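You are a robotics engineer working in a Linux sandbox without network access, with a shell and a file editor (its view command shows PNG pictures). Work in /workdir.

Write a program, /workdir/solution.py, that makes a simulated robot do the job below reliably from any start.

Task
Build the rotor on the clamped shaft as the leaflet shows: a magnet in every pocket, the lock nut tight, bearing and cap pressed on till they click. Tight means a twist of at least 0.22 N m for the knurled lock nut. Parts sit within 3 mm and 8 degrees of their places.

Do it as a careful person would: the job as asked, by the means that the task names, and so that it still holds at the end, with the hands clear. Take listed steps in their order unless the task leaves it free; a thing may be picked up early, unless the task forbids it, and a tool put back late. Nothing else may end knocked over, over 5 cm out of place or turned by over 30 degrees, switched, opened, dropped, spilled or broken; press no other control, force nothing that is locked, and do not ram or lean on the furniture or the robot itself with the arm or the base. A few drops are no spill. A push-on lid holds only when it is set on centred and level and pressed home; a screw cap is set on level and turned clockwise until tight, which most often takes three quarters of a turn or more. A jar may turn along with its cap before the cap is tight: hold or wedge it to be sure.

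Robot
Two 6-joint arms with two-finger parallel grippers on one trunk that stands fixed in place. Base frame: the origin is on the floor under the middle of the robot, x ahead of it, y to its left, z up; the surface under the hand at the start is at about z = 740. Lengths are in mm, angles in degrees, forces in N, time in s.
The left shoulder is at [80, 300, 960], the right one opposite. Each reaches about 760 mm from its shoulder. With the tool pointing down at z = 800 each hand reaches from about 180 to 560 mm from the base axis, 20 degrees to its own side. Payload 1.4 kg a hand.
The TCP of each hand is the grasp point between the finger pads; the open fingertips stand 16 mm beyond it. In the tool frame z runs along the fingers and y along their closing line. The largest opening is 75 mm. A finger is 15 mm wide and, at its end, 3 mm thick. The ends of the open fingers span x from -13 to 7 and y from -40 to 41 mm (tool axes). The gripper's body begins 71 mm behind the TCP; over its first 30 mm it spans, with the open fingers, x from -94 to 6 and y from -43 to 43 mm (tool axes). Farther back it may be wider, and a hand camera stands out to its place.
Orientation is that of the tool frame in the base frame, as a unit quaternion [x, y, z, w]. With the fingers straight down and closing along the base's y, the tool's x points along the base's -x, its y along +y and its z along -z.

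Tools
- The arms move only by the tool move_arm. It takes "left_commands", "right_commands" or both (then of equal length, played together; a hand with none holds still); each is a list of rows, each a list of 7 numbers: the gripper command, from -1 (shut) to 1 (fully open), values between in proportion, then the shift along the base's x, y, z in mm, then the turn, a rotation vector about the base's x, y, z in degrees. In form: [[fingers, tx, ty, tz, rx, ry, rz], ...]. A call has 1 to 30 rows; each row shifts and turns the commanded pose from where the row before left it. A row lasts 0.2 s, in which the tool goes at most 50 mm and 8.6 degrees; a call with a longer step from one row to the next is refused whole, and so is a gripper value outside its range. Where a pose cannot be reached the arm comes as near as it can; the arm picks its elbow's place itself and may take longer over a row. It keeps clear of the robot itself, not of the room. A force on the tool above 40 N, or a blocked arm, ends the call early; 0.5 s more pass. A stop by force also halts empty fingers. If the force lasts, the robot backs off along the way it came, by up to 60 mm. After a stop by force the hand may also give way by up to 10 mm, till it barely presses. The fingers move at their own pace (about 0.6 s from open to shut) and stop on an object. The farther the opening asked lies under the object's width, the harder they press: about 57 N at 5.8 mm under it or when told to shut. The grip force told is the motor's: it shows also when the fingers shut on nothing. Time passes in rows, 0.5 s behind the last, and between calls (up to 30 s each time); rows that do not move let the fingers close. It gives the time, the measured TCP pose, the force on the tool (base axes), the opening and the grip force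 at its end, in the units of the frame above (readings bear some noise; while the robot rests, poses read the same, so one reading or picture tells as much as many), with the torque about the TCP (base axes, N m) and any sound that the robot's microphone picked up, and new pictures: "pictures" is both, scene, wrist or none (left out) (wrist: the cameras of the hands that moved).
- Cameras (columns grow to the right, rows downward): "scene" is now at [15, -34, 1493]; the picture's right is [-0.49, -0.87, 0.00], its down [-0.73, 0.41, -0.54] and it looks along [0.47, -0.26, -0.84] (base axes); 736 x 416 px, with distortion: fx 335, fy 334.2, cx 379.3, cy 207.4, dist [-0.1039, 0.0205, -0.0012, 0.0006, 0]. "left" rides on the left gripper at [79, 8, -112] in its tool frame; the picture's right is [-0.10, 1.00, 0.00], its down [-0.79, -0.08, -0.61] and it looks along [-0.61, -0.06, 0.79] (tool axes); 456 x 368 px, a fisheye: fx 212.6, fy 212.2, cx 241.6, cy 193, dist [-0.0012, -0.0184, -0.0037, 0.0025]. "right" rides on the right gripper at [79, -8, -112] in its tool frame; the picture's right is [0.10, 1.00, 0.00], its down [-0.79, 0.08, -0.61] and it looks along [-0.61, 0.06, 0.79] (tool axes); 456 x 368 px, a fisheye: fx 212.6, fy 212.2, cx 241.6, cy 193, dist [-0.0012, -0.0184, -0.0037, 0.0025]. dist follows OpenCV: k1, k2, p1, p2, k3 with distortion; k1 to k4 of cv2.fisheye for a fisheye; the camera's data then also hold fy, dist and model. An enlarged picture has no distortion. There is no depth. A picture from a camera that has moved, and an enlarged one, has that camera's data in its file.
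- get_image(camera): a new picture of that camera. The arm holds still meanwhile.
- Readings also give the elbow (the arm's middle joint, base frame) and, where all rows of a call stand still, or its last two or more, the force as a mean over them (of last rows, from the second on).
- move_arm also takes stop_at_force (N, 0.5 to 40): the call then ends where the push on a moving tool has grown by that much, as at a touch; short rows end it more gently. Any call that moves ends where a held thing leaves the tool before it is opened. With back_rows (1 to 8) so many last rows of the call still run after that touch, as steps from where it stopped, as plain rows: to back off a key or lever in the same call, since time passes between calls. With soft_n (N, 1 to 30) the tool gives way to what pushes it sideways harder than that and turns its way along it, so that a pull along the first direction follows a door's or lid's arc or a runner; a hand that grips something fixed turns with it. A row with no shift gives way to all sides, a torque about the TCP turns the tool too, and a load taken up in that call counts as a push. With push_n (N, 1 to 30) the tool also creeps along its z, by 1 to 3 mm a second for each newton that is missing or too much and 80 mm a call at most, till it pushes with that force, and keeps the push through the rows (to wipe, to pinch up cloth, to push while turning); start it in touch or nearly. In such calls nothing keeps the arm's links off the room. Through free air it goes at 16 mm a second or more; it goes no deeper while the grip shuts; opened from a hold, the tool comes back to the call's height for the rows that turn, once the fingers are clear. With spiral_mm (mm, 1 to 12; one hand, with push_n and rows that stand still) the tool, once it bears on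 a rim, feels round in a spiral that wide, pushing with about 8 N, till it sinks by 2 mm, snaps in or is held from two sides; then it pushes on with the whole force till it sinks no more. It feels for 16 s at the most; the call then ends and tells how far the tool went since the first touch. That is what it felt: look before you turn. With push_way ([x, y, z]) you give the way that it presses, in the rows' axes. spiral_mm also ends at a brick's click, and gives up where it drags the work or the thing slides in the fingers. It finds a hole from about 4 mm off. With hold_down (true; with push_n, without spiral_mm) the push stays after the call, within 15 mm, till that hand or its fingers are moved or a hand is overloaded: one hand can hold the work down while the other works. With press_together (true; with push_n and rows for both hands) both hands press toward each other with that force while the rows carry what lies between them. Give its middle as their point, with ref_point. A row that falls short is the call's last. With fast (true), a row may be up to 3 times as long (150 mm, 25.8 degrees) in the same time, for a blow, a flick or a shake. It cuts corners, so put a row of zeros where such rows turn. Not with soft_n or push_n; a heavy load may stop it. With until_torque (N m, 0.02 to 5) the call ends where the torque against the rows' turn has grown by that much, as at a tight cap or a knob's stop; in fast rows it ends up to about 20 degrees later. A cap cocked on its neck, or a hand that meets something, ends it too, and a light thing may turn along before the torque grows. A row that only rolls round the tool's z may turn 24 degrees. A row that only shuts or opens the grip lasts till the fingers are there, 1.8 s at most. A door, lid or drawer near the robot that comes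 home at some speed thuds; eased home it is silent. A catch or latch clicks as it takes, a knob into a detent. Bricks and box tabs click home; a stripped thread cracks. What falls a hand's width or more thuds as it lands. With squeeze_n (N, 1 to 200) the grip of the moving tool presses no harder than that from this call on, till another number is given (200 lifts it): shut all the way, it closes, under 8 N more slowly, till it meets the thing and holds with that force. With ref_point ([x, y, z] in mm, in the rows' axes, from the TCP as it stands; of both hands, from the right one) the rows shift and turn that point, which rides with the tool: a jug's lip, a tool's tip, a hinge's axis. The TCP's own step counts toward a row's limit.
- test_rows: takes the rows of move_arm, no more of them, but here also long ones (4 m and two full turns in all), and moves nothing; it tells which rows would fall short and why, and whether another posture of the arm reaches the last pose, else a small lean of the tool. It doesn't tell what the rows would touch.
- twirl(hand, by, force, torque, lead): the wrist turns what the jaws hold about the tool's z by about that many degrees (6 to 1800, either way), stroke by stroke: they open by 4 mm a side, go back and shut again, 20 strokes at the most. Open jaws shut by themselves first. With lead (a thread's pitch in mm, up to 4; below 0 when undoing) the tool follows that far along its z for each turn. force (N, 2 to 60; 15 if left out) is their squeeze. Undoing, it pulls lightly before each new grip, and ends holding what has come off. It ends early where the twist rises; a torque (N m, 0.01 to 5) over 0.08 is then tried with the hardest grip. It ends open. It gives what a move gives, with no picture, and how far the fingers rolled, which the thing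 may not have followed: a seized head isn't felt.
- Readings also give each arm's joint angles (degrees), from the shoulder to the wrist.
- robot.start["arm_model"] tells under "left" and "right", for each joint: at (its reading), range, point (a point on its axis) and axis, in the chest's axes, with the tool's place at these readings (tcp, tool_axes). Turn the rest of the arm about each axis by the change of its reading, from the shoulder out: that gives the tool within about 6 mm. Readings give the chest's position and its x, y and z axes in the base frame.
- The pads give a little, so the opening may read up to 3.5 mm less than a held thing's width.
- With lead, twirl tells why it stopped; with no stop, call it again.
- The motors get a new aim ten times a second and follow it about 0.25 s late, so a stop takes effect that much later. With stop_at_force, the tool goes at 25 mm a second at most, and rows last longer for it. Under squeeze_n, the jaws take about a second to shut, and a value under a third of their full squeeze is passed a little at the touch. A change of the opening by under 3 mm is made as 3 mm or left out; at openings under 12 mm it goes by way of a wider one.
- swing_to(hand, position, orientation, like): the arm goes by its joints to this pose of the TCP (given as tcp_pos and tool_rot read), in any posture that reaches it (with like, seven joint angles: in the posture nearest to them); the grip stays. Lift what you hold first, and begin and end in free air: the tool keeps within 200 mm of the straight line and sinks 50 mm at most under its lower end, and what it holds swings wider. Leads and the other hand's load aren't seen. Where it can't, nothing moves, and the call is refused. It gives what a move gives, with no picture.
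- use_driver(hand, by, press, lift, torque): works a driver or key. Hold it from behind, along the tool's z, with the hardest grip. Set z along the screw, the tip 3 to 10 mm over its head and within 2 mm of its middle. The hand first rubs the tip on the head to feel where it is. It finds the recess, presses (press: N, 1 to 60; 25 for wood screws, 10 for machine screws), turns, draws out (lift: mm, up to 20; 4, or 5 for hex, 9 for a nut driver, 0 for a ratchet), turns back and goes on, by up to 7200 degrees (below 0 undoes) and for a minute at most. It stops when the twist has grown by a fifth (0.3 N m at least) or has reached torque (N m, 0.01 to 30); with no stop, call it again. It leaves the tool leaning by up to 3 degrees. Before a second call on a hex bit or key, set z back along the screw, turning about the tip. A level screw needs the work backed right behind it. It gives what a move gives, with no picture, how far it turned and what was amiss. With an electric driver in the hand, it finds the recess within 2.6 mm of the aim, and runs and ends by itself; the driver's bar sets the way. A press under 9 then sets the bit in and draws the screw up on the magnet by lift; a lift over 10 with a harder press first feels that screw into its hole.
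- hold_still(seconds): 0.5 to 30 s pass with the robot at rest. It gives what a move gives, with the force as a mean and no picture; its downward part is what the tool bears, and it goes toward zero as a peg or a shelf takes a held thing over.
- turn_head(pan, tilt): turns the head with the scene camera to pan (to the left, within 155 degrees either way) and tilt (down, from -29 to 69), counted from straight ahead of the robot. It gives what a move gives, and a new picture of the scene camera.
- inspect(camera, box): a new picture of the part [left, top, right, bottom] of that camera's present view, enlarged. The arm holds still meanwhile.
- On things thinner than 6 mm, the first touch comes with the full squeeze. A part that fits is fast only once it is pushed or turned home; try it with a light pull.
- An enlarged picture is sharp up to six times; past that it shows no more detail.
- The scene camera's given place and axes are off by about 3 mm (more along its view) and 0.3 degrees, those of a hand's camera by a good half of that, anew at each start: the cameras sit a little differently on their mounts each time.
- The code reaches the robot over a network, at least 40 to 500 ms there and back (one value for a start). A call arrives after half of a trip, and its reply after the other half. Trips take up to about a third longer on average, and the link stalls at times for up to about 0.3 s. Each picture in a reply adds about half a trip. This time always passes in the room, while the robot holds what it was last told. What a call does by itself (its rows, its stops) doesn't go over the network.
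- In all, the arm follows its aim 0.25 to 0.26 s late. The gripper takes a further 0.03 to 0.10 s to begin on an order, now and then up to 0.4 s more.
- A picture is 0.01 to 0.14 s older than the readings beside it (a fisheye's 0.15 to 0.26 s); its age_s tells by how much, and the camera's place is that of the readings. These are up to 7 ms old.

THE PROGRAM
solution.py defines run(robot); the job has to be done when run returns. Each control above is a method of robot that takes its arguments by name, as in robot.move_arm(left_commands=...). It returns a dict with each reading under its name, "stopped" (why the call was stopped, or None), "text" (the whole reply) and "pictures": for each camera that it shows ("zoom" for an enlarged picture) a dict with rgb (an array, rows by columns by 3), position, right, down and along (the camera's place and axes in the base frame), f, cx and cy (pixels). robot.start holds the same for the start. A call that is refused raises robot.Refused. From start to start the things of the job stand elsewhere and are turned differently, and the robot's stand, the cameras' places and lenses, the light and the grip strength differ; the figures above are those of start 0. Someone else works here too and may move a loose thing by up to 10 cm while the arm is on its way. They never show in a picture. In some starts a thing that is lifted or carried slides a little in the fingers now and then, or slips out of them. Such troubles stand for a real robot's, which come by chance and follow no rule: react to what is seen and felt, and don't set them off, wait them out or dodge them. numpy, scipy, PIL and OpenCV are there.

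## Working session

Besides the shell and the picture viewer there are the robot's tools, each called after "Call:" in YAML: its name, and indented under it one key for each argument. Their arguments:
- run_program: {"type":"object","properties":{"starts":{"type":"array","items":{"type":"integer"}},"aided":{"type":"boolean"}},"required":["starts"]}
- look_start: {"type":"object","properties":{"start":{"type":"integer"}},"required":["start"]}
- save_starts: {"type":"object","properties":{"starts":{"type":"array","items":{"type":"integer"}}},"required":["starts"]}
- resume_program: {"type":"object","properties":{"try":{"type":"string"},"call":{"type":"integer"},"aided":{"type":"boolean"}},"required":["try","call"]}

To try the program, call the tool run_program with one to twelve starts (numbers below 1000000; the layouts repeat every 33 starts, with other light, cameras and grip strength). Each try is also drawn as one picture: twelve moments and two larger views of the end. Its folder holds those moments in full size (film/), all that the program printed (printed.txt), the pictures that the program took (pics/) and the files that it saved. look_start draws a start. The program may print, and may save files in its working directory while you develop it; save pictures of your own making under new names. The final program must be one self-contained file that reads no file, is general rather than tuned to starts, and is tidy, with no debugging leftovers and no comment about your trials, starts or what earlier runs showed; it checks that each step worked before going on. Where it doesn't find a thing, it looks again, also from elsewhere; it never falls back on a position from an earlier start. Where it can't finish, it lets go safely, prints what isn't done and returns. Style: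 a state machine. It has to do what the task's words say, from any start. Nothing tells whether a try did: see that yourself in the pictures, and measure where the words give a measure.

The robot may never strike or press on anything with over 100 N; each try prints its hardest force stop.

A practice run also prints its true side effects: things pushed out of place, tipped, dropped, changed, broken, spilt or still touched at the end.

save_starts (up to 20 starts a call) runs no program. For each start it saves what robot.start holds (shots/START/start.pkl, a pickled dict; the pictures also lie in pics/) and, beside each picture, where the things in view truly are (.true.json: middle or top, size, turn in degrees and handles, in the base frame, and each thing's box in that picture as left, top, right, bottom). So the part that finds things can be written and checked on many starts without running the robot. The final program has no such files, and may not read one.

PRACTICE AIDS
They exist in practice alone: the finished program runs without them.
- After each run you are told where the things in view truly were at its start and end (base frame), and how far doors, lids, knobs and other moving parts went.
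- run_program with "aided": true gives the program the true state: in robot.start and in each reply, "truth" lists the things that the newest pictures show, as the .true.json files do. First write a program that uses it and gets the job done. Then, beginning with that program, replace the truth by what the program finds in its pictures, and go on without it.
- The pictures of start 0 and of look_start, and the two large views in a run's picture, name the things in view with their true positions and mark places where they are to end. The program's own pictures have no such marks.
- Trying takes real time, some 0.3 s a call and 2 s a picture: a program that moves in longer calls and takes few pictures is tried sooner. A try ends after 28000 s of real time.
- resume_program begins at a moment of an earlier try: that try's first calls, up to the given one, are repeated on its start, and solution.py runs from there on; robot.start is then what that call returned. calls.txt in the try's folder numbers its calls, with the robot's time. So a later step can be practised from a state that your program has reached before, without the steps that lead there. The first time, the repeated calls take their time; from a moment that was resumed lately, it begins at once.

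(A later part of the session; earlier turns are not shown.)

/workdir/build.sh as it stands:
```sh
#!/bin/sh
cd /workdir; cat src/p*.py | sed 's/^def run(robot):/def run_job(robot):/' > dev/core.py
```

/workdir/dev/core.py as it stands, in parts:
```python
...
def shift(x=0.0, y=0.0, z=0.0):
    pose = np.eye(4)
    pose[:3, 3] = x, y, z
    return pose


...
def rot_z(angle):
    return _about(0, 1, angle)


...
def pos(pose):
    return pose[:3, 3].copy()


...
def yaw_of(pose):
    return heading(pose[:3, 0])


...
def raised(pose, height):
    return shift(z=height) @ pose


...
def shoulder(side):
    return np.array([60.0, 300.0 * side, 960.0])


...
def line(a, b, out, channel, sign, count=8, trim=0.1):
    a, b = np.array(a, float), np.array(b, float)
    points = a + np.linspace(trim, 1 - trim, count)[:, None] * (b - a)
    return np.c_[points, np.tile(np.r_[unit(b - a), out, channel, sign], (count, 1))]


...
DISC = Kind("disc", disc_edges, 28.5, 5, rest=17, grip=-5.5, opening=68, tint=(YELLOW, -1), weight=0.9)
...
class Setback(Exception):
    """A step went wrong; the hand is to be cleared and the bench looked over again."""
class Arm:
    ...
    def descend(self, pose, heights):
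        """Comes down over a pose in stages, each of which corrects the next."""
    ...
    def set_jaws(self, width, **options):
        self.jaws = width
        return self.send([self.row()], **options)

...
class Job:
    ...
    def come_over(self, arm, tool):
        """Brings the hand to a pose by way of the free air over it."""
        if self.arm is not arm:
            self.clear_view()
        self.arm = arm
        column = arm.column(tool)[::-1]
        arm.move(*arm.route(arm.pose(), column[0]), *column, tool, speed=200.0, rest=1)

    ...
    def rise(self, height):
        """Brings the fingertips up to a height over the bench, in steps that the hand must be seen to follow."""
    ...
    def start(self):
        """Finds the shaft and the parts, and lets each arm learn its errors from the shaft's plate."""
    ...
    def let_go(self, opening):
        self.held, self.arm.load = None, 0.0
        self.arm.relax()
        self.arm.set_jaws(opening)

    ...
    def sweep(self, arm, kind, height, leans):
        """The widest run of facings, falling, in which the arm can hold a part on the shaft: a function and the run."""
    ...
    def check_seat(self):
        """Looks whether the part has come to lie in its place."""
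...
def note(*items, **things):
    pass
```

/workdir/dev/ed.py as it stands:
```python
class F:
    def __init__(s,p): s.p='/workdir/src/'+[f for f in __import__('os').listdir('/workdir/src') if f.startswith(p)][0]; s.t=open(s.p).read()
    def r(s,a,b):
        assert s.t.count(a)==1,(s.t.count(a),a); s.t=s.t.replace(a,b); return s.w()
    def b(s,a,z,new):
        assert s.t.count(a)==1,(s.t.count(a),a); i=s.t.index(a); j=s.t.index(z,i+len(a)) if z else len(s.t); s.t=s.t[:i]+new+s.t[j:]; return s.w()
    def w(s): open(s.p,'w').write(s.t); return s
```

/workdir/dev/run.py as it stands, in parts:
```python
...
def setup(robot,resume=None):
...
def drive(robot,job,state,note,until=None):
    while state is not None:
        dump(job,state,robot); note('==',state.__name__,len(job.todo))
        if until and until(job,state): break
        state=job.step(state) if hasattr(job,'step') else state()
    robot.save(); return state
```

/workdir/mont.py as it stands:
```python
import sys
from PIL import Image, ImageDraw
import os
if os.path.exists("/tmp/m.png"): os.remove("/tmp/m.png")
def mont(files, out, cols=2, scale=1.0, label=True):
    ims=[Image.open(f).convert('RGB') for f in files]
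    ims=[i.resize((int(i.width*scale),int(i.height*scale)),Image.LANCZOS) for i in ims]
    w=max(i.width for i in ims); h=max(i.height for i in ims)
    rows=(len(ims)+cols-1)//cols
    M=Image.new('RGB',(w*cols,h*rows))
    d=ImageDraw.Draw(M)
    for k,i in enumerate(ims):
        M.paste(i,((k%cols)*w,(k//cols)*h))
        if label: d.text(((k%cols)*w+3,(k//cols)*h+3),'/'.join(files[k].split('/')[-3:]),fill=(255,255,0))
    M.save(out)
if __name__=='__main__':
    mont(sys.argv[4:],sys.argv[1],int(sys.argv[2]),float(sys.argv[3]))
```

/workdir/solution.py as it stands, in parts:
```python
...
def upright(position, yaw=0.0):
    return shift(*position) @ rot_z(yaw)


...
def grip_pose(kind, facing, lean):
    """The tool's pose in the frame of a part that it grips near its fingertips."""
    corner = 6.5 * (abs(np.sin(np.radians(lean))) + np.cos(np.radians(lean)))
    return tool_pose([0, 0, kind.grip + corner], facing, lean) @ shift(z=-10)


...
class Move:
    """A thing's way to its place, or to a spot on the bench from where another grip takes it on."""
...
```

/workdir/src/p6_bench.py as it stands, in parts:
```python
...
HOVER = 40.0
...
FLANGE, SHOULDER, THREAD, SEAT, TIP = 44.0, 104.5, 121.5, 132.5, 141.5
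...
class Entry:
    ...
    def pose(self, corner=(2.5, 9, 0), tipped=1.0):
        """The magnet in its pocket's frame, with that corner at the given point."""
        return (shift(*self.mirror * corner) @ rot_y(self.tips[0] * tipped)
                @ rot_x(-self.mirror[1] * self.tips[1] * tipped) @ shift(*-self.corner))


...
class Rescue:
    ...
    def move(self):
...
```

Call:
run_program:
  starts: [128,129,130,131,132,133,154,160]

```text
start 128: the program ran to its end; ended at 1840 s after 969 calls; force stops 0; side effects: none; picture: runs/080_start128/film.png
truly, at the start (base frame, mm): balance disc middle [471.0, -317.0, 759.0], turned -90.0 degrees; rotor core middle [413.0, -222.0, 756.0], turned -86.0 degrees; magnet block middle [337.0, 180.0, 759.0], turned -124.0 degrees; magnet block middle [312.0, 142.0, 759.0], turned -124.0 degrees; magnet block middle [286.0, 104.0, 759.0], turned -124.0 degrees; magnet block middle [260.0, 66.0, 759.0], turned -124.0 degrees; magnet block middle [383.0, 149.0, 759.0], turned -124.0 degrees; magnet block middle [357.0, 111.0, 759.0], turned -124.0 degrees; balance disc middle [471.0, -412.0, 759.0], turned -90.0 degrees; rotor core middle [284.0, -287.0, 753.0], turned 77.0 degrees; magnet block middle [331.0, 73.0, 759.0], turned -124.0 degrees; magnet block middle [306.0, 35.0, 759.0], turned -124.0 degrees; magnet block middle [428.0, 119.0, 759.0], turned -124.0 degrees; magnet block middle [403.0, 80.0, 759.0], turned -124.0 degrees; magnet block middle [377.0, 42.0, 759.0], turned -124.0 degrees; magnet block middle [351.0, 4.0, 759.0], turned -124.0 degrees
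truly, at the end (base frame, mm): balance disc middle [405.0, -130.0, 786.0], turned -150.0 degrees; rotor core middle [405.0, -130.0, 802.0], turned -89.0 degrees; magnet block middle [382.0, -131.0, 802.0], turned -90.0 degrees; magnet block middle [394.0, -111.0, 827.0], turned -150.0 degrees; magnet block middle [416.0, -150.0, 827.0], turned 29.0 degrees; magnet block middle [416.0, -111.0, 827.0], turned 150.0 degrees; magnet block middle [383.0, -130.0, 827.0], turned -90.0 degrees; magnet block middle [416.0, -111.0, 802.0], turned 151.0 degrees; balance disc middle [404.0, -130.0, 843.0], turned -109.0 degrees; rotor core middle [405.0, -130.0, 828.0], turned -90.0 degrees; magnet block middle [427.0, -130.0, 827.0], turned 91.0 degrees; magnet block middle [394.0, -149.0, 802.0], turned 151.0 degrees; magnet block middle [394.0, -150.0, 827.0], turned 150.0 degrees; magnet block middle [416.0, -149.0, 802.0], turned 31.0 degrees; magnet block middle [393.0, -111.0, 802.0], turned -149.0 degrees; magnet block middle [427.0, -130.0, 802.0], turned 91.0 degrees
The rotor is built.

start 129: the program ran to its end; ended at 1776 s after 917 calls; force stops 0; side effects: none; picture: runs/080_start129/film.png
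truly, at the start (base frame, mm): balance disc middle [419.0, -238.0, 759.0], turned -97.0 degrees; rotor core middle [284.0, -314.0, 757.0], turned -157.0 degrees; magnet block middle [344.0, 232.0, 759.0], turned -78.0 degrees; magnet block middle [354.0, 187.0, 759.0], turned -78.0 degrees; magnet block middle [364.0, 143.0, 759.0], turned -78.0 degrees; magnet block middle [374.0, 98.0, 759.0], turned -78.0 degrees; magnet block middle [398.0, 244.0, 759.0], turned -78.0 degrees; magnet block middle [408.0, 199.0, 759.0], turned -78.0 degrees; balance disc middle [408.0, -332.0, 759.0], turned -97.0 degrees; rotor core middle [490.0, -556.0, 753.0], turned 0.0 degrees; magnet block middle [418.0, 154.0, 759.0], turned -78.0 degrees; magnet block middle [428.0, 110.0, 759.0], turned -78.0 degrees; magnet block middle [451.0, 256.0, 759.0], turned -78.0 degrees; magnet block middle [461.0, 211.0, 759.0], turned -78.0 degrees; magnet block middle [471.0, 166.0, 759.0], turned -78.0 degrees; magnet block middle [481.0, 121.0, 759.0], turned -78.0 degrees
truly, at the end (base frame, mm): balance disc middle [455.0, -80.0, 786.0], turned -81.0 degrees; rotor core middle [455.0, -80.0, 828.0], turned -90.0 degrees; magnet block middle [444.0, -61.0, 827.0], turned -150.0 degrees; magnet block middle [478.0, -80.0, 827.0], turned -90.0 degrees; magnet block middle [466.0, -61.0, 802.0], turned -32.0 degrees; magnet block middle [465.0, -100.0, 802.0], turned -152.0 degrees; magnet block middle [432.0, -79.0, 802.0], turned -91.0 degrees; magnet block middle [466.0, -61.0, 827.0], turned -29.0 degrees; balance disc middle [456.0, -80.0, 843.0], turned -77.0 degrees; rotor core middle [455.0, -80.0, 802.0], turned -92.0 degrees; magnet block middle [444.0, -100.0, 827.0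], turned -29.0 degrees; magnet block middle [477.0, -81.0, 802.0], turned -92.0 degrees; magnet block middle [466.0, -99.0, 827.0], turned 30.0 degrees; magnet block middle [444.0, -61.0, 802.0], turned -152.0 degrees; magnet block middle [433.0, -80.0, 827.0], turned -90.0 degrees; magnet block middle [443.0, -100.0, 802.0], turned -32.0 degrees
The rotor is built.

start 130: the program ran to its end; ended at 1600 s after 906 calls; force stops 0; side effects: none; picture: runs/080_start130/film.png
truly, at the start (base frame, mm): balance disc middle [535.0, -296.0, 759.0], turned -84.0 degrees; rotor core middle [297.0, -158.0, 753.0], turned -136.0 degrees; magnet block middle [381.0, 128.0, 759.0], turned -76.0 degrees; magnet block middle [392.0, 84.0, 759.0], turned -76.0 degrees; magnet block middle [404.0, 39.0, 759.0], turned -76.0 degrees; magnet block middle [415.0, -5.0, 759.0], turned -76.0 degrees; magnet block middle [435.0, 142.0, 759.0], turned -76.0 degrees; magnet block middle [446.0, 97.0, 759.0], turned -76.0 degrees; balance disc middle [545.0, -391.0, 759.0], turned -84.0 degrees; rotor core middle [316.0, -292.0, 753.0], turned -116.0 degrees; magnet block middle [457.0, 53.0, 759.0], turned -76.0 degrees; magnet block middle [468.0, 8.0, 759.0], turned -76.0 degrees; magnet block middle [488.0, 155.0, 759.0], turned -76.0 degrees; magnet block middle [499.0, 111.0, 759.0], turned -76.0 degrees; magnet block middle [510.0, 66.0, 759.0], turned -76.0 degrees; magnet block middle [521.0, 21.0, 759.0], turned -76.0 degrees
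truly, at the end (base frame, mm): balance disc middle [405.0, -130.0, 786.0], turned -144.0 degrees; rotor core middle [405.0, -130.0, 802.0], turned -90.0 degrees; magnet block middle [427.0, -130.0, 827.0], turned -90.0 degrees; magnet block middle [416.0, -150.0, 802.0], turned -151.0 degrees; magnet block middle [416.0, -111.0, 802.0], turned -30.0 degrees; magnet block middle [393.0, -111.0, 802.0], turned 30.0 degrees; magnet block middle [393.0, -149.0, 802.0], turned -30.0 degrees; magnet block middle [416.0, -111.0, 827.0], turned -30.0 degrees; balance disc middle [405.0, -130.0, 843.0], turned 127.0 degrees; rotor core middle [405.0, -130.0, 828.0], turned -90.0 degrees; magnet block middle [416.0, -150.0, 827.0], turned -150.0 degrees; magnet block middle [427.0, -130.0, 802.0], turned -90.0 degrees; magnet block middle [394.0, -111.0, 827.0], turned -150.0 degrees; magnet block middle [382.0, -130.0, 802.0], turned -90.0 degrees; magnet block middle [393.0, -150.0, 827.0], turned -31.0 degrees; magnet block middle [382.0, -130.0, 827.0], turned -90.0 degrees
The rotor is built.

start 131: the program ran to its end; ended at 2052 s after 946 calls; force stops 0; side effects: none; picture: runs/080_start131/film.png
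truly, at the start (base frame, mm): balance disc middle [497.0, -120.0, 759.0], turned -94.0 degrees; rotor core middle [597.0, -163.0, 753.0], turned 130.0 degrees; magnet block middle [559.0, 341.0, 759.0], turned -125.0 degrees; magnet block middle [533.0, 303.0, 759.0], turned -125.0 degrees; magnet block middle [507.0, 265.0, 759.0], turned -125.0 degrees; magnet block middle [481.0, 227.0, 759.0], turned -125.0 degrees; magnet block middle [605.0, 309.0, 759.0], turned -125.0 degrees; magnet block middle [578.0, 272.0, 759.0], turned -125.0 degrees; balance disc middle [491.0, -215.0, 759.0], turned -94.0 degrees; rotor core middle [607.0, -33.0, 753.0], turned 50.0 degrees; magnet block middle [552.0, 234.0, 759.0], turned -125.0 degrees; magnet block middle [526.0, 196.0, 759.0], turned -125.0 degrees; magnet block middle [650.0, 278.0, 759.0], turned -125.0 degrees; magnet block middle [624.0, 240.0, 759.0], turned -125.0 degrees; magnet block middle [597.0, 203.0, 759.0], turned -125.0 degrees; magnet block middle [571.0, 165.0, 759.0], turned -125.0 degrees
truly, at the end (base frame, mm): balance disc middle [455.0, 70.0, 843.0], turned -70.0 degrees; rotor core middle [455.0, 70.0, 802.0], turned -90.0 degrees; magnet block middle [444.0, 51.0, 827.0], turned 150.0 degrees; magnet block middle [444.0, 51.0, 802.0], turned 150.0 degrees; magnet block middle [466.0, 51.0, 827.0], turned -150.0 degrees; magnet block middle [477.0, 70.0, 802.0], turned -90.0 degrees; magnet block middle [444.0, 89.0, 827.0], turned -149.0 degrees; magnet block middle [466.0, 51.0, 802.0], turned -149.0 degrees; balance disc middle [455.0, 70.0, 786.0], turned -141.0 degrees; rotor core middle [455.0, 70.0, 828.0], turned -89.0 degrees; magnet block middle [466.0, 90.0, 827.0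], turned -29.0 degrees; magnet block middle [444.0, 90.0, 802.0], turned -150.0 degrees; magnet block middle [432.0, 70.0, 802.0], turned -90.0 degrees; magnet block middle [432.0, 70.0, 827.0], turned -91.0 degrees; knurled lock nut middle [455.0, 70.0, 852.0], turned -130.0 degrees; red-sealed bearing middle [455.0, 70.0, 866.0], turned 13.0 degrees
The rotor is built.

start 132: the program ran to its end; ended at 1540 s after 896 calls; force stops 0; side effects: none; picture: runs/080_start132/film.png
truly, at the start (base frame, mm): balance disc middle [652.0, -313.0, 759.0], turned -107.0 degrees; rotor core middle [558.0, 27.0, 753.0], turned -82.0 degrees; magnet block middle [341.0, 199.0, 759.0], turned -82.0 degrees; magnet block middle [348.0, 153.0, 759.0], turned -82.0 degrees; magnet block middle [354.0, 108.0, 759.0], turned -82.0 degrees; magnet block middle [361.0, 62.0, 759.0], turned -82.0 degrees; magnet block middle [395.0, 207.0, 759.0], turned -82.0 degrees; magnet block middle [402.0, 161.0, 759.0], turned -82.0 degrees; balance disc middle [625.0, -404.0, 759.0], turned -107.0 degrees; rotor core middle [614.0, -528.0, 758.0], turned -132.0 degrees; magnet block middle [409.0, 116.0, 759.0], turned -82.0 degrees; magnet block middle [415.0, 70.0, 759.0], turned -82.0 degrees; magnet block middle [450.0, 215.0, 759.0], turned -82.0 degrees; magnet block middle [456.0, 169.0, 759.0], turned -82.0 degrees; magnet block middle [463.0, 124.0, 759.0], turned -82.0 degrees; magnet block middle [470.0, 78.0, 759.0], turned -82.0 degrees
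truly, at the end (base frame, mm): balance disc middle [505.0, -80.0, 786.0], turned -155.0 degrees; rotor core middle [505.0, -80.0, 802.0], turned -90.0 degrees; magnet block middle [517.0, -99.0, 802.0], turned -149.0 degrees; magnet block middle [494.0, -99.0, 802.0], turned -30.0 degrees; magnet block middle [493.0, -99.0, 827.0], turned -30.0 degrees; magnet block middle [483.0, -79.0, 827.0], turned -91.0 degrees; magnet block middle [494.0, -60.0, 827.0], turned -151.0 degrees; magnet block middle [517.0, -61.0, 827.0], turned -31.0 degrees; balance disc middle [505.0, -80.0, 843.0], turned -137.0 degrees; rotor core middle [505.0, -80.0, 828.0], turned -91.0 degrees; magnet block middle [528.0, -80.0, 802.0], turned -90.0 degrees; magnet block middle [516.0, -99.0, 827.0], turned -151.0 degrees; magnet block middle [483.0, -80.0, 802.0], turned -90.0 degrees; magnet block middle [494.0, -61.0, 802.0], turned -150.0 degrees; magnet block middle [528.0, -80.0, 827.0], turned -90.0 degrees; magnet block middle [516.0, -61.0, 802.0], turned -30.0 degrees
The rotor is built.

start 133: the program ran to its end; ended at 1835 s after 917 calls; force stops 0; side effects: none; picture: runs/080_start133/film.png
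truly, at the start (base frame, mm): balance disc middle [495.0, -304.0, 759.0], turned -88.0 degrees; rotor core middle [244.0, -306.0, 753.0], turned -48.0 degrees; magnet block middle [397.0, 166.0, 759.0], turned -82.0 degrees; magnet block middle [403.0, 120.0, 759.0], turned -82.0 degrees; magnet block middle [409.0, 75.0, 759.0], turned -82.0 degrees; magnet block middle [415.0, 29.0, 759.0], turned -82.0 degrees; magnet block middle [451.0, 173.0, 759.0], turned -82.0 degrees; magnet block middle [457.0, 127.0, 759.0], turned -82.0 degrees; balance disc middle [498.0, -399.0, 759.0], turned -88.0 degrees; rotor core middle [365.0, -306.0, 757.0], turned -72.0 degrees; magnet block middle [463.0, 82.0, 759.0], turned -82.0 degrees; magnet block middle [469.0, 36.0, 759.0], turned -82.0 degrees; magnet block middle [506.0, 180.0, 759.0], turned -82.0 degrees; magnet block middle [512.0, 135.0, 759.0], turned -82.0 degrees; magnet block middle [518.0, 89.0, 759.0], turned -82.0 degrees; magnet block middle [524.0, 44.0, 759.0], turned -82.0 degrees
truly, at the end (base frame, mm): balance disc middle [406.0, -130.0, 786.0], turned -127.0 degrees; rotor core middle [405.0, -130.0, 802.0], turned -90.0 degrees; magnet block middle [393.0, -111.0, 802.0], turned -150.0 degrees; magnet block middle [427.0, -130.0, 827.0], turned -91.0 degrees; magnet block middle [427.0, -130.0, 802.0], turned -91.0 degrees; magnet block middle [416.0, -150.0, 802.0], turned -150.0 degrees; magnet block middle [382.0, -130.0, 827.0], turned -90.0 degrees; magnet block middle [394.0, -149.0, 827.0], turned -30.0 degrees; balance disc middle [405.0, -130.0, 843.0], turned -118.0 degrees; rotor core middle [405.0, -130.0, 828.0], turned -90.0 degrees; magnet block middle [416.0, -111.0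, 802.0], turned -31.0 degrees; magnet block middle [416.0, -111.0, 827.0], turned -30.0 degrees; magnet block middle [382.0, -130.0, 802.0], turned -90.0 degrees; magnet block middle [416.0, -149.0, 827.0], turned 30.0 degrees; magnet block middle [394.0, -150.0, 802.0], turned -30.0 degrees; knurled lock nut middle [405.0, -130.0, 852.0], turned 18.0 degrees
The rotor is built.

start 154: the program ran to its end; ended at 1754 s after 983 calls; force stops 0; side effects: none; picture: runs/080_start154/film.png
truly, at the start (base frame, mm): balance disc middle [520.0, -99.0, 759.0], turned -90.0 degrees; rotor core middle [242.0, -183.0, 753.0], turned 39.0 degrees; magnet block middle [393.0, 328.0, 759.0], turned -112.0 degrees; magnet block middle [376.0, 285.0, 759.0], turned -112.0 degrees; magnet block middle [359.0, 243.0, 759.0], turned -112.0 degrees; magnet block middle [342.0, 200.0, 759.0], turned -112.0 degrees; magnet block middle [444.0, 307.0, 759.0], turned -112.0 degrees; magnet block middle [427.0, 264.0, 759.0], turned -112.0 degrees; balance disc middle [520.0, -194.0, 759.0], turned -90.0 degrees; rotor core middle [618.0, -161.0, 753.0], turned 11.0 degrees; magnet block middle [410.0, 222.0, 759.0], turned -112.0 degrees; magnet block middle [393.0, 179.0, 759.0], turned -112.0 degrees; magnet block middle [495.0, 286.0, 759.0], turned -112.0 degrees; magnet block middle [478.0, 244.0, 759.0], turned -112.0 degrees; magnet block middle [461.0, 201.0, 759.0], turned -112.0 degrees; magnet block middle [444.0, 159.0, 759.0], turned -112.0 degrees
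truly, at the end (base frame, mm): balance disc middle [455.0, 69.0, 843.0], turned -59.0 degrees; rotor core middle [455.0, 70.0, 802.0], turned -90.0 degrees; magnet block middle [466.0, 50.0, 827.0], turned -151.0 degrees; magnet block middle [432.0, 70.0, 827.0], turned -89.0 degrees; magnet block middle [477.0, 70.0, 827.0], turned -90.0 degrees; magnet block middle [432.0, 70.0, 802.0], turned -90.0 degrees; magnet block middle [444.0, 89.0, 802.0], turned -150.0 degrees; magnet block middle [477.0, 70.0, 802.0], turned -90.0 degrees; balance disc middle [455.0, 70.0, 786.0], turned -57.0 degrees; rotor core middle [455.0, 70.0, 828.0], turned -90.0 degrees; magnet block middle [443.0, 89.0, 827.0], turned -150.0 degrees; magnet block middle [466.0, 89.0, 802.0], turned -30.0 degrees; magnet block middle [444.0, 51.0, 827.0], turned 150.0 degrees; magnet block middle [466.0, 51.0, 802.0], turned -150.0 degrees; magnet block middle [466.0, 89.0, 827.0], turned -31.0 degrees; magnet block middle [444.0, 51.0, 802.0], turned 150.0 degrees
The rotor is built.

start 160: the program ran to its end; ended at 1828 s after 863 calls; force stops 0; side effects: none; picture: runs/080_start160/film.png
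truly, at the start (base frame, mm): balance disc middle [573.0, -94.0, 759.0], turned -91.0 degrees; rotor core middle [295.0, -156.0, 753.0], turned 15.0 degrees; magnet block middle [337.0, 320.0, 759.0], turned -73.0 degrees; magnet block middle [350.0, 276.0, 759.0], turned -73.0 degrees; magnet block middle [363.0, 232.0, 759.0], turned -73.0 degrees; magnet block middle [376.0, 188.0, 759.0], turned -73.0 degrees; magnet block middle [389.0, 336.0, 759.0], turned -73.0 degrees; magnet block middle [402.0, 291.0, 759.0], turned -73.0 degrees; balance disc middle [572.0, -189.0, 759.0], turned -91.0 degrees; rotor core middle [384.0, 77.0, 753.0], turned -94.0 degrees; magnet block middle [416.0, 247.0, 759.0], turned -73.0 degrees; magnet block middle [429.0, 203.0, 759.0], turned -73.0 degrees; magnet block middle [442.0, 351.0, 759.0], turned -73.0 degrees; magnet block middle [455.0, 307.0, 759.0], turned -73.0 degrees; magnet block middle [468.0, 263.0, 759.0], turned -73.0 degrees; magnet block middle [481.0, 219.0, 759.0], turned -73.0 degrees
truly, at the end (base frame, mm): balance disc middle [505.0, 70.0, 787.0], turned -138.0 degrees; rotor core middle [295.0, -156.0, 753.0], turned 15.0 degrees; magnet block middle [337.0, 320.0, 759.0], turned -73.0 degrees; magnet block middle [350.0, 276.0, 759.0], turned -73.0 degrees; magnet block middle [363.0, 232.0, 759.0], turned -73.0 degrees; magnet block middle [376.0, 188.0, 759.0], turned -73.0 degrees; magnet block middle [389.0, 336.0, 759.0], turned -73.0 degrees; magnet block middle [402.0, 291.0, 759.0], turned -73.0 degrees; balance disc middle [505.0, 70.0, 792.0], turned -96.0 degrees; rotor core middle [384.0, 77.0, 753.0], turned -94.0 degrees; magnet block middle [416.0, 247.0, 759.0], turned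 -73.0 degrees; magnet block middle [429.0, 203.0, 759.0], turned -73.0 degrees; magnet block middle [442.0, 351.0, 759.0], turned -73.0 degrees; magnet block middle [455.0, 307.0, 759.0], turned -73.0 degrees; magnet block middle [468.0, 263.0, 759.0], turned -73.0 degrees; magnet block middle [481.0, 219.0, 759.0], turned -73.0 degrees
Not done: disc, core, magnet, magnet, magnet, magnet, magnet, magnet, core, magnet, magnet, magnet, magnet, magnet, magnet, disc, nut, bearing, cap (the disc does not lie in its place)
```

```bash
cd /workdir; cd runs/080_start160/pics; ls | grep png | sort -n | sed -n 20,75p | tr '\n' ' '; sed -n 50,135p ../calls.txt | awk '{printf "%s:%s:%s  ", $1,$2,substr($4,1,4)}'; sed -n '/def end_hunt/,/# ---- states: setbacks/p' /workdir/src/p7_job.py; sed -n '/def look_behind/,/def end_hunt/p' /workdir/src/p7_job.py; grep -n "def disc_edges" -A10 /workdir/src/p3_parts.py
```

```text
021_zoom.png 022_zoom.png 023_zoom.png 024_zoom.png 027_zoom.png 029_zoom.png 032_zoom.png 034_zoom.png 037_zoom.png 039_zoom.png 044_zoom.png 046_zoom.png 048_zoom.png 051_zoom.png 053_zoom.png 056_zoom.png 065_zoom.png 069_zoom.png 076_zoom.png 080_zoom.png 081_zoom.png 110_zoom.png 111_zoom.png 119_zoom.png 120_zoom.png 121_zoom.png 122_zoom.png 123_zoom.png 124_zoom.png 125_zoom.png 126_zoom.png 127_zoom.png 128_zoom.png 129_zoom.png 130_zoom.png 131_zoom.png 132_zoom.png 133_zoom.png 137_zoom.png 140_zoom.png 148_zoom.png 153_zoom.png 154_zoom.png 155_zoom.png 157_zoom.png 158_zoom.png 159_zoom.png 160_zoom.png 161_zoom.png 162_zoom.png 163_zoom.png 164_zoom.png 165_zoom.png 166_zoom.png 167_zoom.png 168_zoom.png 50:128.9:move  51:135.6:move  52:137.4:move  53:137.6:insp  54:138.8:move  55:140.0:move  56:141.3:move  57:141.5:insp  58:142.8:move  59:144.1:move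  60:145.7:move  61:147.6:move  62:149.5:move  63:149.6:insp  64:153.2:move  65:154.3:move  66:154.4:insp  67:154.8:insp  68:156.1:move  69:157.1:move  70:158.2:move  71:159.2:move  72:160.7:move  73:161.7:move  74:162.6:move  75:163.5:move  76:165.2:move  77:166.6:move  78:167.5:move  79:168.3:move  80:169.2:move  81:171.1:move  82:172.5:move  83:173.4:move  84:174.3:move  85:175.2:move  86:177.1:move  87:178.0:move  88:181.1:move  89:182.1:move  90:183.2:move  91:184.8:move  92:186.1:move  93:186.2:insp  94:186.5:insp  95:187.5:move  96:188.6:move  97:189.6:move  98:190.7:move  99:197.3:move  100:198.6:move  101:198.8:insp  102:199.1:insp  103:199.3:insp  104:199.7:insp  105:200.0:insp  106:200.2:insp  107:200.5:insp  108:200.8:insp  109:201.0:insp  110:201.8:insp  111:202.1:insp  112:202.4:insp  113:202.7:insp  114:203.0:insp  115:203.3:insp  116:211.6:move  117:212.5:move  118:212.6:insp  119:213.6:move  120:217.9:move  121:218.1:insp  122:219.0:move  123:235.8:move  124:242.0:move  125:248.7:move  126:250.8:move  127:251.0:insp  128:252.0:move  129:252.8:move  130:259.6:move  131:261.1:move  132:261.2:insp  133:261.5:insp  134:261.8:insp  135:262.1:insp      def end_hunt(self):
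        """Settles for the best of the doubtful finds, the more readily the more setbacks there have been.

        A magnet that was lost right over its pocket and lies nowhere else has dropped into the pocket.
        """
        self.maybes.sort(key=lambda maybe: maybe[0])
        while self.maybes:
            merit, thing = self.maybes.pop()
            if merit > 0.54 - 0.03 * self.setbacks and thing.kind in self.lacking() and self.vacant(thing.middle, 6):
                return self.admit(thing)
        if self.lost_at is not None and MAGNET in self.lacking() and self.move.at_pocket:
            off = self.lost_at - pos(self.bench.seat_of(self.move.place))
            if np.hypot(*off[:2]) < 12 and off[2] < 35:
                self.complete(self.move.place)
        self.lost_at = None
        return self.choose

    # ---- states: setbacks
    def look_behind(self):
        """Looks with a hand camera at what the rotor hides from the head."""
        self.looked_behind = True
        away = unit((pos(self.plate) - pos(self.head.view.pose)) * [1, 1, 0])
        point = [*(pos(self.plate) + 55 * away)[:2], TABLE + 8]
        for shot in self.look_from_two_sides([np.array(point)], 75, (180, 210)):
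            note("behind", shot=shot)
            for kind in self.lacking():
                for patch in patches(shot, kind, self.bench.hulls()):
                    if np.linalg.norm(patch - point) < 85 and all(
                            lead[0] is not kind or np.linalg.norm(lead[1][0] - patch) > 15 for lead in self.leads):
                        self.leads.append((kind, [patch], 16))
        return self.follow_lead

    def end_hunt(self):
57:def disc_edges(eye):
58-    return np.vstack([outline(28.5, 0.4, 4.6, eye, YELLOW, -1), ring(9.7, 5, ANY, 0, 16)])
59-
60-
61-def nut_edges(eye):
62-    edges = outline(15.6, 0, 12, eye, BRIGHT, 1)
63-    edges[edges[:, 2] == 12, 9:] = ANY, 0
64-    return np.vstack([edges, ring(6.55, 12, BRIGHT, 1, 16)])
65-
66-
67-def bearing_edges(eye):
```

```bash
cd /workdir/runs/080_start160/pics; python /workdir/mont.py /workdir/pics/m1.png 4 0.75 080_zoom.png 081_zoom.png 110_zoom.png 111_zoom.png 137_zoom.png 140_zoom.png 148_zoom.png 153_zoom.png; cat 110_zoom.json 111_zoom.json; sed -n '/^def outline/,/^def /p;/^def ring/,/^def /p' /workdir/src/p[123]*.py; sed -n '/^def fit/,/^def /p;/^def refit/,/^def /p;/^def search/,/^def /p' /workdir/src/p[1234]*.py; grep -n "YELLOW" /workdir/src/*.py
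```

```text
{"position": [408.8, -10.9, 947.8], "right": [-0.7087, 0.6954, -0.1193], "down": [0.1439, 0.308, 0.9404], "along": [0.6906, 0.6493, -0.3184], "f": 402.1, "cx": 203.9, "cy": 563.9, "age_s": 0.194}{"position": [408.8, -10.9, 947.8], "right": [-0.7087, 0.6953, -0.1192], "down": [0.1439, 0.308, 0.9404], "along": [0.6906, 0.6494, -0.3184], "f": 1153.1, "cx": 198.7, "cy": 868.9, "age_s": 0.188}def ring(radius, z, channel, sign, count=36, arc=(0.0, 360.0)):
    angle = np.radians(arc[0] + (np.arange(count) + 0.5) / count * (arc[1] - arc[0]))
    c, s, o = np.cos(angle), np.sin(angle), np.zeros(count)
    return np.c_[radius * c, radius * s, o + z, -s, c, o, c, s, o, o + channel, o + sign]


def rectangle(half_x, half_y, z, channel, sign, spacing=3.0):
def outline(radius, low, high, eye, channel, sign, count=14):
    """The silhouette of an upright cylinder."""
    near = heading(eye)
    top = ring(radius, high, channel, sign, count, (near + 95, near + 265))
    bottom = ring(radius, low, channel, sign, count, (near - 80, near + 80))
    top[:, 8], bottom[:, 8] = 1, -1
    return np.vstack([top, bottom,
                      flanks(radius, low + 1, high - 1, eye, channel, sign, max(1, int((high - low) / 4)))])


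def box_outline(half, eye, channel, spacing, grazing=0.0):
def fit(shot, edges, pose, sigma, reaches=(6, 4, 3, 2, 2), prior=None, slack=0.15):
    """Fits a model's pose to a shot.

    sigma is how far the pose may be from prior, along and about its own axes; slack is how rough the edges are.
    """
    near = max(1.3, slack * shot.scale(pos(pose)))
    prior = pose if prior is None else prior
    stiffness = np.diag(1 / np.asarray(sigma, float) ** 2)
    state = step_between(np.eye(4), inv(prior) @ pose)

    def pose_at(x):
        return prior @ nudge(np.eye(4), x)

    for reach in reaches:
        found, normal, trust = shot.probe(placed(pose_at(state), edges), max(reach, math.ceil(near)))

        def misses(x):
            return ((shot.pixels(apply(pose_at(x), edges[:, :3])) - found) * normal).sum(1)

        miss = misses(state)
        jacobian = np.stack([(misses(state + 1e-3 * e) - miss) / 1e-3 for e in np.eye(6)], 1)
        change = np.zeros(6)
        for _ in range(6):
            weight = trust / (1 + ((miss + jacobian @ change) / max(0.55 * near, 0.3 * reach)) ** 2) ** 2
            normal_matrix = (jacobian * weight[:, None]).T @ jacobian + stiffness
            change = -np.linalg.solve(normal_matrix, jacobian.T @ (weight * miss) + stiffness @ state)
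        state = state + change
        hits = (trust > 0) & (np.abs(miss + jacobian @ change) < near)
    return Match(pose_at(state), hits.mean(), hits)


def search(shot, edges, pose, reach, blur=2.0, count=1, apart=20):
def search(shot, edges, pose, reach, blur=2.0, count=1, apart=20):
    """Slides the model over the shot, level with pose. Gives the best places as (score, pose)."""
    score, xs, ys = shot.votes(placed(pose, edges), reach, blur)
    middle = apply(pose, edges[:, :3].mean(0))
    found = []
    for _ in range(count):
        j, i = np.unravel_index(score.argmax(), score.shape)
        moved = shot.on_level(shot.pixels(middle)[0] + [xs[i], ys[j]], middle[2])
        found.append((float(score[j, i]), shift(*(moved - middle)) @ pose))
        score[np.hypot(xs[None] - xs[i], ys[:, None] - ys[j]) < apart] = -1.0
    return found


# --------------------------------------------------------------------- parts
# A part's frame has its origin in the middle of its underside and z up.

TABLE = 740.0
POCKET_RADIUS = 22.3
TRAY_SLOTS = np.array([[x, y, 0.0] for x in (-55, 0, 55) for y in (-69, -23, 23, 69)])


def outline(radius, low, high, eye, channel, sign, count=14):
def refit(shot, kind, pose, sigma, prior=None, edges=None):
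    """Fits a part that is known to a few pixels. A round part keeps its yaw."""
    sigma = [*sigma[:5], sigma[5] if len(kind.yaws) > 1 else 1e-3]
    edges = kind.edges(shot.eye(pose)) if edges is None else edges
    return fit(shot, edges, pose, sigma, (10, 7, 5, 3, 2, 2), prior, 0.55 if kind is NUT else 0.2)


def turned_to_mark(shot, core):
def refit_fallen(shot, kind, prior, sigma):
    pose = prior
    for _ in range(2):
        edges = fallen_edges(kind, shot.eye(pose))
        match = refit(shot, kind, pose, sigma, prior, edges)
        pose = match.pose
    return Match(pose, min(match.share, 0.1 + stands_out(shot, kind, pose).mean()))


def reconciled(shots, kind, poses):
/workdir/src/p2_vision.py:6:BRIGHT, GREEN, RED, YELLOW, PALE, ANY = range(6)
/workdir/src/p3_parts.py:58:    return np.vstack([outline(28.5, 0.4, 4.6, eye, YELLOW, -1), ring(9.7, 5, ANY, 0, 16)])
/workdir/src/p3_parts.py:163:DISC = Kind("disc", disc_edges, 28.5, 5, rest=17, grip=-5.5, opening=68, tint=(YELLOW, -1), weight=0.9)
```

View /workdir/pics/m1.png

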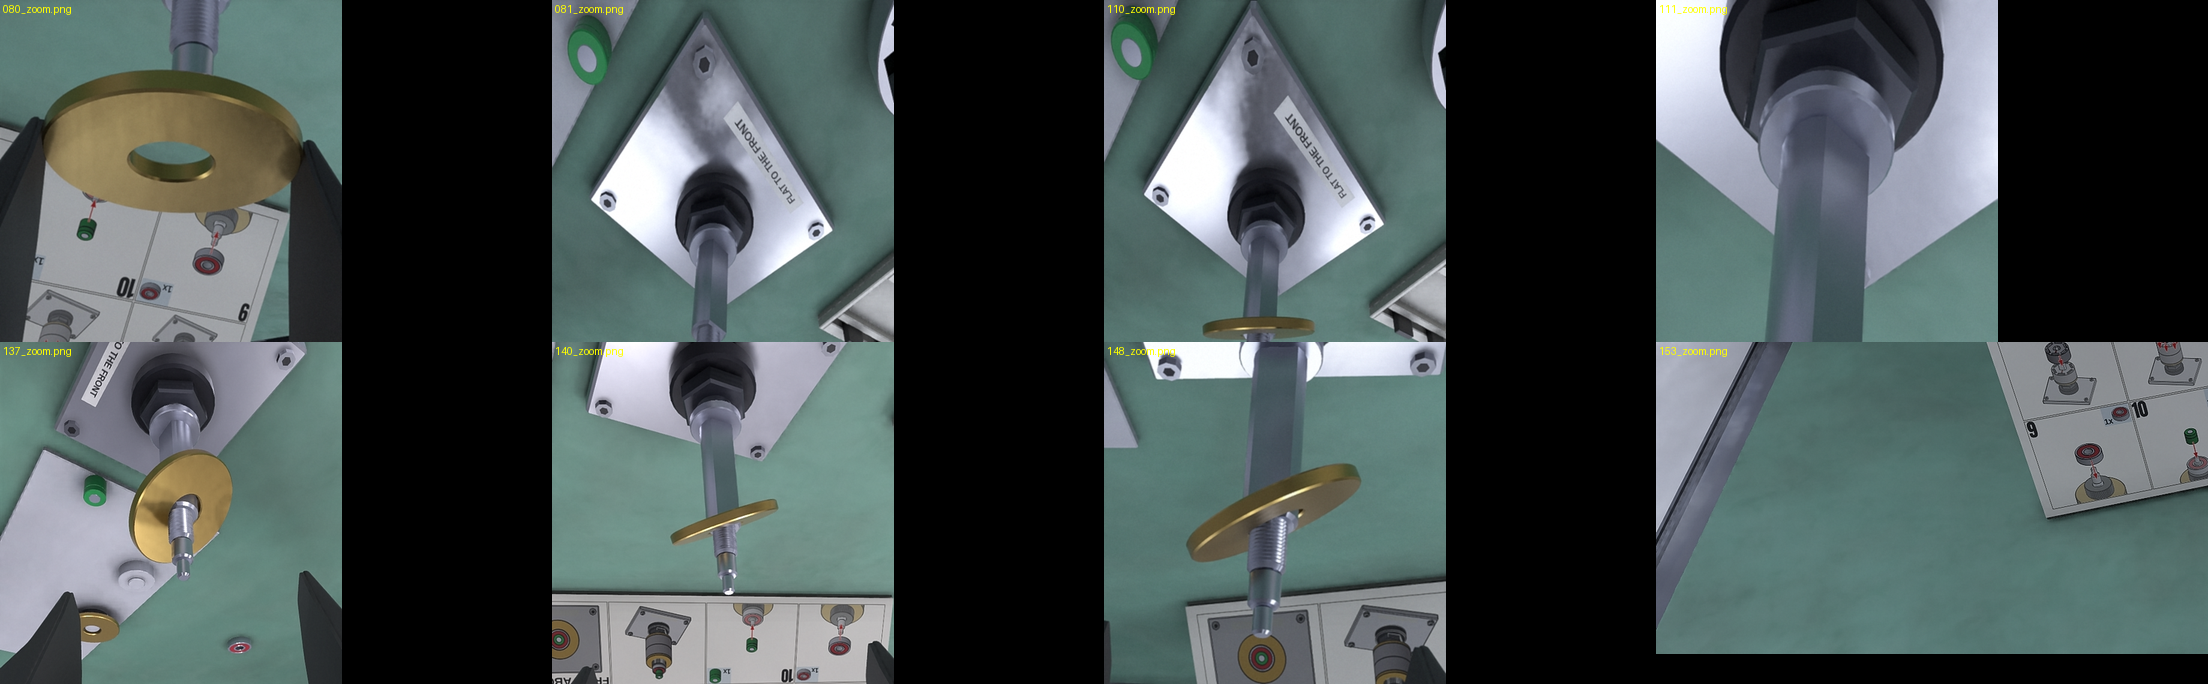

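```bash
cd /workdir; cp -r src src_v080; sed -n '/^class Move/,/^class /p' src/p6_bench.py | head -14; python - <<'E'
import sys; sys.path.insert(0,'dev')
from ed import F
f=F('p7')
f.b('    def centre_disc(self):','    def check_seat(self):','''    def crosswise(self, height):
        """The tool's pose round a disc at this height on the shaft, with the jaws across their present line."""
        facing = yaw_of(self.arm.pose()) + 180
        tool, facings = self.sweep(self.arm, DISC, height, (15, 25, 35, 45))
        return tool(max(facings[1:-1], key=lambda other: abs(np.sin(np.radians(other - facing)))))

    def centre_disc(self):
        """Closes the jaws round the top disc and the core under it, which draws the disc off the shaft's shoulder."""
        arm, self.resume = self.arm, self.check_seat
        self.rise(SHOULDER + 25)
        tool = self.crosswise(self.move.place.stack - 3.5)
        arm.set_jaws(72)
        self.come_over(arm, raised(tool, HOVER))
        arm.descend(tool, (22, 8, 0))
        arm.set_jaws(0)
        note("squeeze", arm.width)
        self.let_go(72)
        return self.check_seat

    def free_disc(self):
        """Frees a disc that hangs cocked on the shaft's shoulder: the fingertips press it level and rub it round."""
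        arm, self.resume = self.arm, self.check_seat
        self.move.nudges += 1
        self.rise(TIP + 12)
        tool = self.crosswise(SHOULDER + DISC.height - DISC.grip)
        arm.set_jaws(40)
        self.come_over(arm, raised(tool, HOVER))
        arm.descend(tool, (28, 18))
        arm.move(raised(tool, -7), speed=15.0)
        note("level", pos(arm.pose()) - pos(tool), arm.force)
        ways = [rot_z(yaw_of(tool) + turn)[:3, 0] for turn in (90, 270, 0, 180, 45, 225, 135, 315)]
        arm.move(*[shift(*8 * way) @ raised(tool, -7) for way in ways], raised(tool, -7), speed=25.0)
        note("level", pos(arm.pose()) - pos(tool), arm.force)
        self.let_go(DISC.opening)
        return self.check_seat

''')
f.r('''            self.resume, self.lost_at = None, pos(seat)
            raise Setback("the %s does not lie in its place"''','''            if self.top is None and self.move.nudges < 4:
                return self.free_disc
            self.resume, self.lost_at = None, pos(seat)
            raise Setback("the %s does not lie in its place"''')
E
grep -n "tries" src/p6_bench.py
```

```text
class Move:
    """A thing's way to its place, or to a spot on the bench from where another grip takes it on."""

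    def __init__(self, cost, arm, grip, thing, place, relay):
        self.cost, self.arm, self.grip, self.thing, self.place, self.relay = cost, arm, grip, thing, place, relay
        self.tries, self.checks, self.seated_grip, self.at_pocket = 0, 0, None, False


class Bench:
76:        self.tries, self.checks, self.seated_grip, self.at_pocket = 0, 0, None, False
218:    def entries(self, arm, place, grip):
236:            return self.entries(arm, place, grip)[0][0] + self.distrust(seat @ grip)
```

```bash
cd /workdir; sed -i 's/self.move.nudges/self.move.checks/' src/p7_job.py; grep -n "checks" src/p7_job.py; ./build.sh; cat > dev/sol_part.py <<'E'
import sys; sys.path.insert(0,'/workdir/dev')
from run import *
def run(robot):
    robot,job,state,note=setup(robot)
    state=drive(robot,job,state,note,lambda j,s:s!=j.start)
    try:
        arm=job.arms[1]; place=job.todo[0]
        job.move=core.Move(0,arm,None,[t for t in job.bench.things if t.kind is DISC][0],place,False); job.base=job.plate
        arm.set_jaws(68)
        job.come_over(arm,core.upright(core.pos(job.plate)+165*core.UP)@core.grip_pose(DISC,43,30))
        drive(robot,job,job.check_seat,note,lambda j,s:s in (j.choose,j.take_stock))
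    except Exception: print(traceback.format_exc()[-400:])
    print('left',len(job.todo),'setbacks',job.setbacks)
E
cp dev/sol_part.py solution.py
```

```text
645:        self.move.checks += 1
667:            if self.top is None and self.move.checks < 4:
750:        self.move.checks += 1
751:        if shown < 0.7 and self.move.checks < 3:
```

Call:
resume_program:
  try: "080_start160"
  call: 100

```text
start 160: the program crashed; ended at 199 s after 0 calls; force stops 0; side effects: none; picture: runs/081_start160/film.png
truly, at the start (base frame, mm): balance disc middle [573.0, -94.0, 759.0], turned -91.0 degrees; rotor core middle [295.0, -156.0, 753.0], turned 15.0 degrees; magnet block middle [337.0, 320.0, 759.0], turned -73.0 degrees; magnet block middle [350.0, 276.0, 759.0], turned -73.0 degrees; magnet block middle [363.0, 232.0, 759.0], turned -73.0 degrees; magnet block middle [376.0, 188.0, 759.0], turned -73.0 degrees; magnet block middle [389.0, 336.0, 759.0], turned -73.0 degrees; magnet block middle [402.0, 291.0, 759.0], turned -73.0 degrees; balance disc middle [572.0, -189.0, 759.0], turned -91.0 degrees; rotor core middle [384.0, 77.0, 753.0], turned -94.0 degrees; magnet block middle [416.0, 247.0, 759.0], turned -73.0 degrees; magnet block middle [429.0, 203.0, 759.0], turned -73.0 degrees; magnet block middle [442.0, 351.0, 759.0], turned -73.0 degrees; magnet block middle [455.0, 307.0, 759.0], turned -73.0 degrees; magnet block middle [468.0, 263.0, 759.0], turned -73.0 degrees; magnet block middle [481.0, 219.0, 759.0], turned -73.0 degrees
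truly, at the end (base frame, mm): balance disc middle [506.0, 71.0, 841.0], turned -41.0 degrees; rotor core middle [295.0, -156.0, 753.0], turned 15.0 degrees; magnet block middle [337.0, 320.0, 759.0], turned -73.0 degrees; magnet block middle [350.0, 276.0, 759.0], turned -73.0 degrees; magnet block middle [363.0, 232.0, 759.0], turned -73.0 degrees; magnet block middle [376.0, 188.0, 759.0], turned -73.0 degrees; magnet block middle [389.0, 336.0, 759.0], turned -73.0 degrees; magnet block middle [402.0, 291.0, 759.0], turned -73.0 degrees; balance disc middle [572.0, -189.0, 759.0], turned -91.0 degrees; rotor core middle [384.0, 77.0, 753.0], turned -94.0 degrees; magnet block middle [416.0, 247.0, 759.0], turned -73.0 degrees; magnet block middle [429.0, 203.0, 759.0], turned -73.0 degrees; magnet block middle [442.0, 351.0, 759.0], turned -73.0 degrees; magnet block middle [455.0, 307.0, 759.0], turned -73.0 degrees; magnet block middle [468.0, 263.0, 759.0], turned -73.0 degrees; magnet block middle [481.0, 219.0, 759.0], turned -73.0 degrees
Traceback (most recent call last):
  File "solution.py", line 4, in run
    robot,job,state,note=setup(robot)
                         ~~~~~^^^^^^^
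  File "/workdir/dev/run.py", line 59, in setup
    else: job=core.Job(robot); state=job.start
              ~~~~~~~~^^^^^^^
  File "/workdir/dev/core.py", line 1569, in __init__
    self.arms = [Arm(robot, 1), Arm(robot, -1)]
                 ~~~^^^^^^^^^^
  File "/workdir/dev/core.py", line 884, in __init__
    self.lens = robot.start["pictures"][self.name]
                ~~~~~~~~~~~~~~~~~~~~~~~^^^^^^^^^^^
KeyError: 'left'
```

```bash
cd /workdir; d=$(ls -d runs/081*); echo $d; cut -c1-170 $d/notes.txt | tail -32; ls $d/sh | grep jpg | tail -12
```

```text
runs/081_start160
```

```bash
cd /workdir; grep -n "robot.start" dev/core.py; python - <<'E'
t=open('dev/sol_part.py').read()
t=t.replace("    robot,job,state,note=setup(robot)\n","    robot.start['pictures']={c:robot.get_image(camera=c)['pictures'][c] for c in ('scene','left','right')}\n    robot,job,state,note=setup(robot)\n")
open('dev/sol_part.py','w').write(t)
E
cp dev/sol_part.py solution.py
```

```text
884:        self.lens = robot.start["pictures"][self.name]
888:        self.take_in(robot.start)
```

Call:
resume_program:
  try: "080_start160"
  call: 100

```text
start 160: the program ran to its end; ended at 331 s after 72 calls; force stops 0; side effects: none; picture: runs/082_start160/film.png
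truly, at the start (base frame, mm): balance disc middle [573.0, -94.0, 759.0], turned -91.0 degrees; rotor core middle [295.0, -156.0, 753.0], turned 15.0 degrees; magnet block middle [337.0, 320.0, 759.0], turned -73.0 degrees; magnet block middle [350.0, 276.0, 759.0], turned -73.0 degrees; magnet block middle [363.0, 232.0, 759.0], turned -73.0 degrees; magnet block middle [376.0, 188.0, 759.0], turned -73.0 degrees; magnet block middle [389.0, 336.0, 759.0], turned -73.0 degrees; magnet block middle [402.0, 291.0, 759.0], turned -73.0 degrees; balance disc middle [572.0, -189.0, 759.0], turned -91.0 degrees; rotor core middle [384.0, 77.0, 753.0], turned -94.0 degrees; magnet block middle [416.0, 247.0, 759.0], turned -73.0 degrees; magnet block middle [429.0, 203.0, 759.0], turned -73.0 degrees; magnet block middle [442.0, 351.0, 759.0], turned -73.0 degrees; magnet block middle [455.0, 307.0, 759.0], turned -73.0 degrees; magnet block middle [468.0, 263.0, 759.0], turned -73.0 degrees; magnet block middle [481.0, 219.0, 759.0], turned -73.0 degrees
truly, at the end (base frame, mm): balance disc middle [505.0, 70.0, 787.0], turned -39.0 degrees; rotor core middle [295.0, -156.0, 753.0], turned 15.0 degrees; magnet block middle [337.0, 320.0, 759.0], turned -73.0 degrees; magnet block middle [350.0, 276.0, 759.0], turned -73.0 degrees; magnet block middle [363.0, 232.0, 759.0], turned -73.0 degrees; magnet block middle [376.0, 188.0, 759.0], turned -73.0 degrees; magnet block middle [389.0, 336.0, 759.0], turned -73.0 degrees; magnet block middle [402.0, 291.0, 759.0], turned -73.0 degrees; balance disc middle [572.0, -189.0, 759.0], turned -91.0 degrees; rotor core middle [384.0, 77.0, 753.0], turned -94.0 degrees; magnet block middle [416.0, 247.0, 759.0], turned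 -73.0 degrees; magnet block middle [429.0, 203.0, 759.0], turned -73.0 degrees; magnet block middle [442.0, 351.0, 759.0], turned -73.0 degrees; magnet block middle [455.0, 307.0, 759.0], turned -73.0 degrees; magnet block middle [468.0, 263.0, 759.0], turned -73.0 degrees; magnet block middle [481.0, 219.0, 759.0], turned -73.0 degrees
left 18 setbacks 0
```

```bash
cd /workdir; d=$(ls -d runs/082*); echo $d; cut -c1-170 $d/notes.txt | tail -32; ls $d/sh | grep jpg | tail -12
```

```text
runs/082_start160
0 == start 19
13 plate 0.95 [502.9 66.7 739.9 y-180.0 t0.0,0.0]
14 stock core 0.85 1.00 [382.1 73.3 739.7 y175.9 t0.5,0.1]
15 stock core 0.81 1.00 [293.2 -158.0 739.7 y-75.4 t0.4,-0.1]
16 stock disc 0.72 0.80 [568.7 -191.3 757.1 y0.0 t-0.6,0.3]
17 stock disc 0.31 0.17 [564.5 86.1 758.5 y0.0 t-0.0,0.0]
18 stock disc 0.21 0.13 [372.3 182.5 757.0 y-0.0 t0.0,0.0]
19 stock disc 0.21 0.11 [333.1 314.6 757.0 y-0.0 t0.0,0.0]
20 stock bearing 0.68 0.98 [756.4 -164.4 740.0 y0.0 t-0.3,0.1]
21 stock cap 0.84 1.00 [497.3 -21.3 740.1 y0.0 t-0.1,0.0]
22 stock nut 0.69 1.00 [566.4 -300.7 740.1 y0.0 t0.1,-0.0]
22 tray [407.3 266.6 740.0 y16.4 t-0.0,-0.0]
49 == hunt 19
52 == check_seat 19
55 plate 0.62 [-0.6 -0.7 0.8 y-0.2 t0.1,0.0]
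56 seated disc 0.07 [0.2 0.2 -10.4 y-0.0 t0.0,0.1]
56 == free_disc 19
61 level [-0.25  0.12 -2.13] [0.  1.  1.6]
62 level [-2.1   2.4  -7.22] [0.  0.7 0.7]
64 == check_seat 19
67 plate 0.90 [1.8 -1.2 2.0 y-0.4 t0.3,0.1]
68 seated disc 0.54 [0.3 0.1 -1.2 y0.0 t1.1,-0.5]
68 == place_done 19
69 == choose 18
0055_plate.jpg
0056_seated.jpg
0067_plate.jpg
0068_seated.jpg
```

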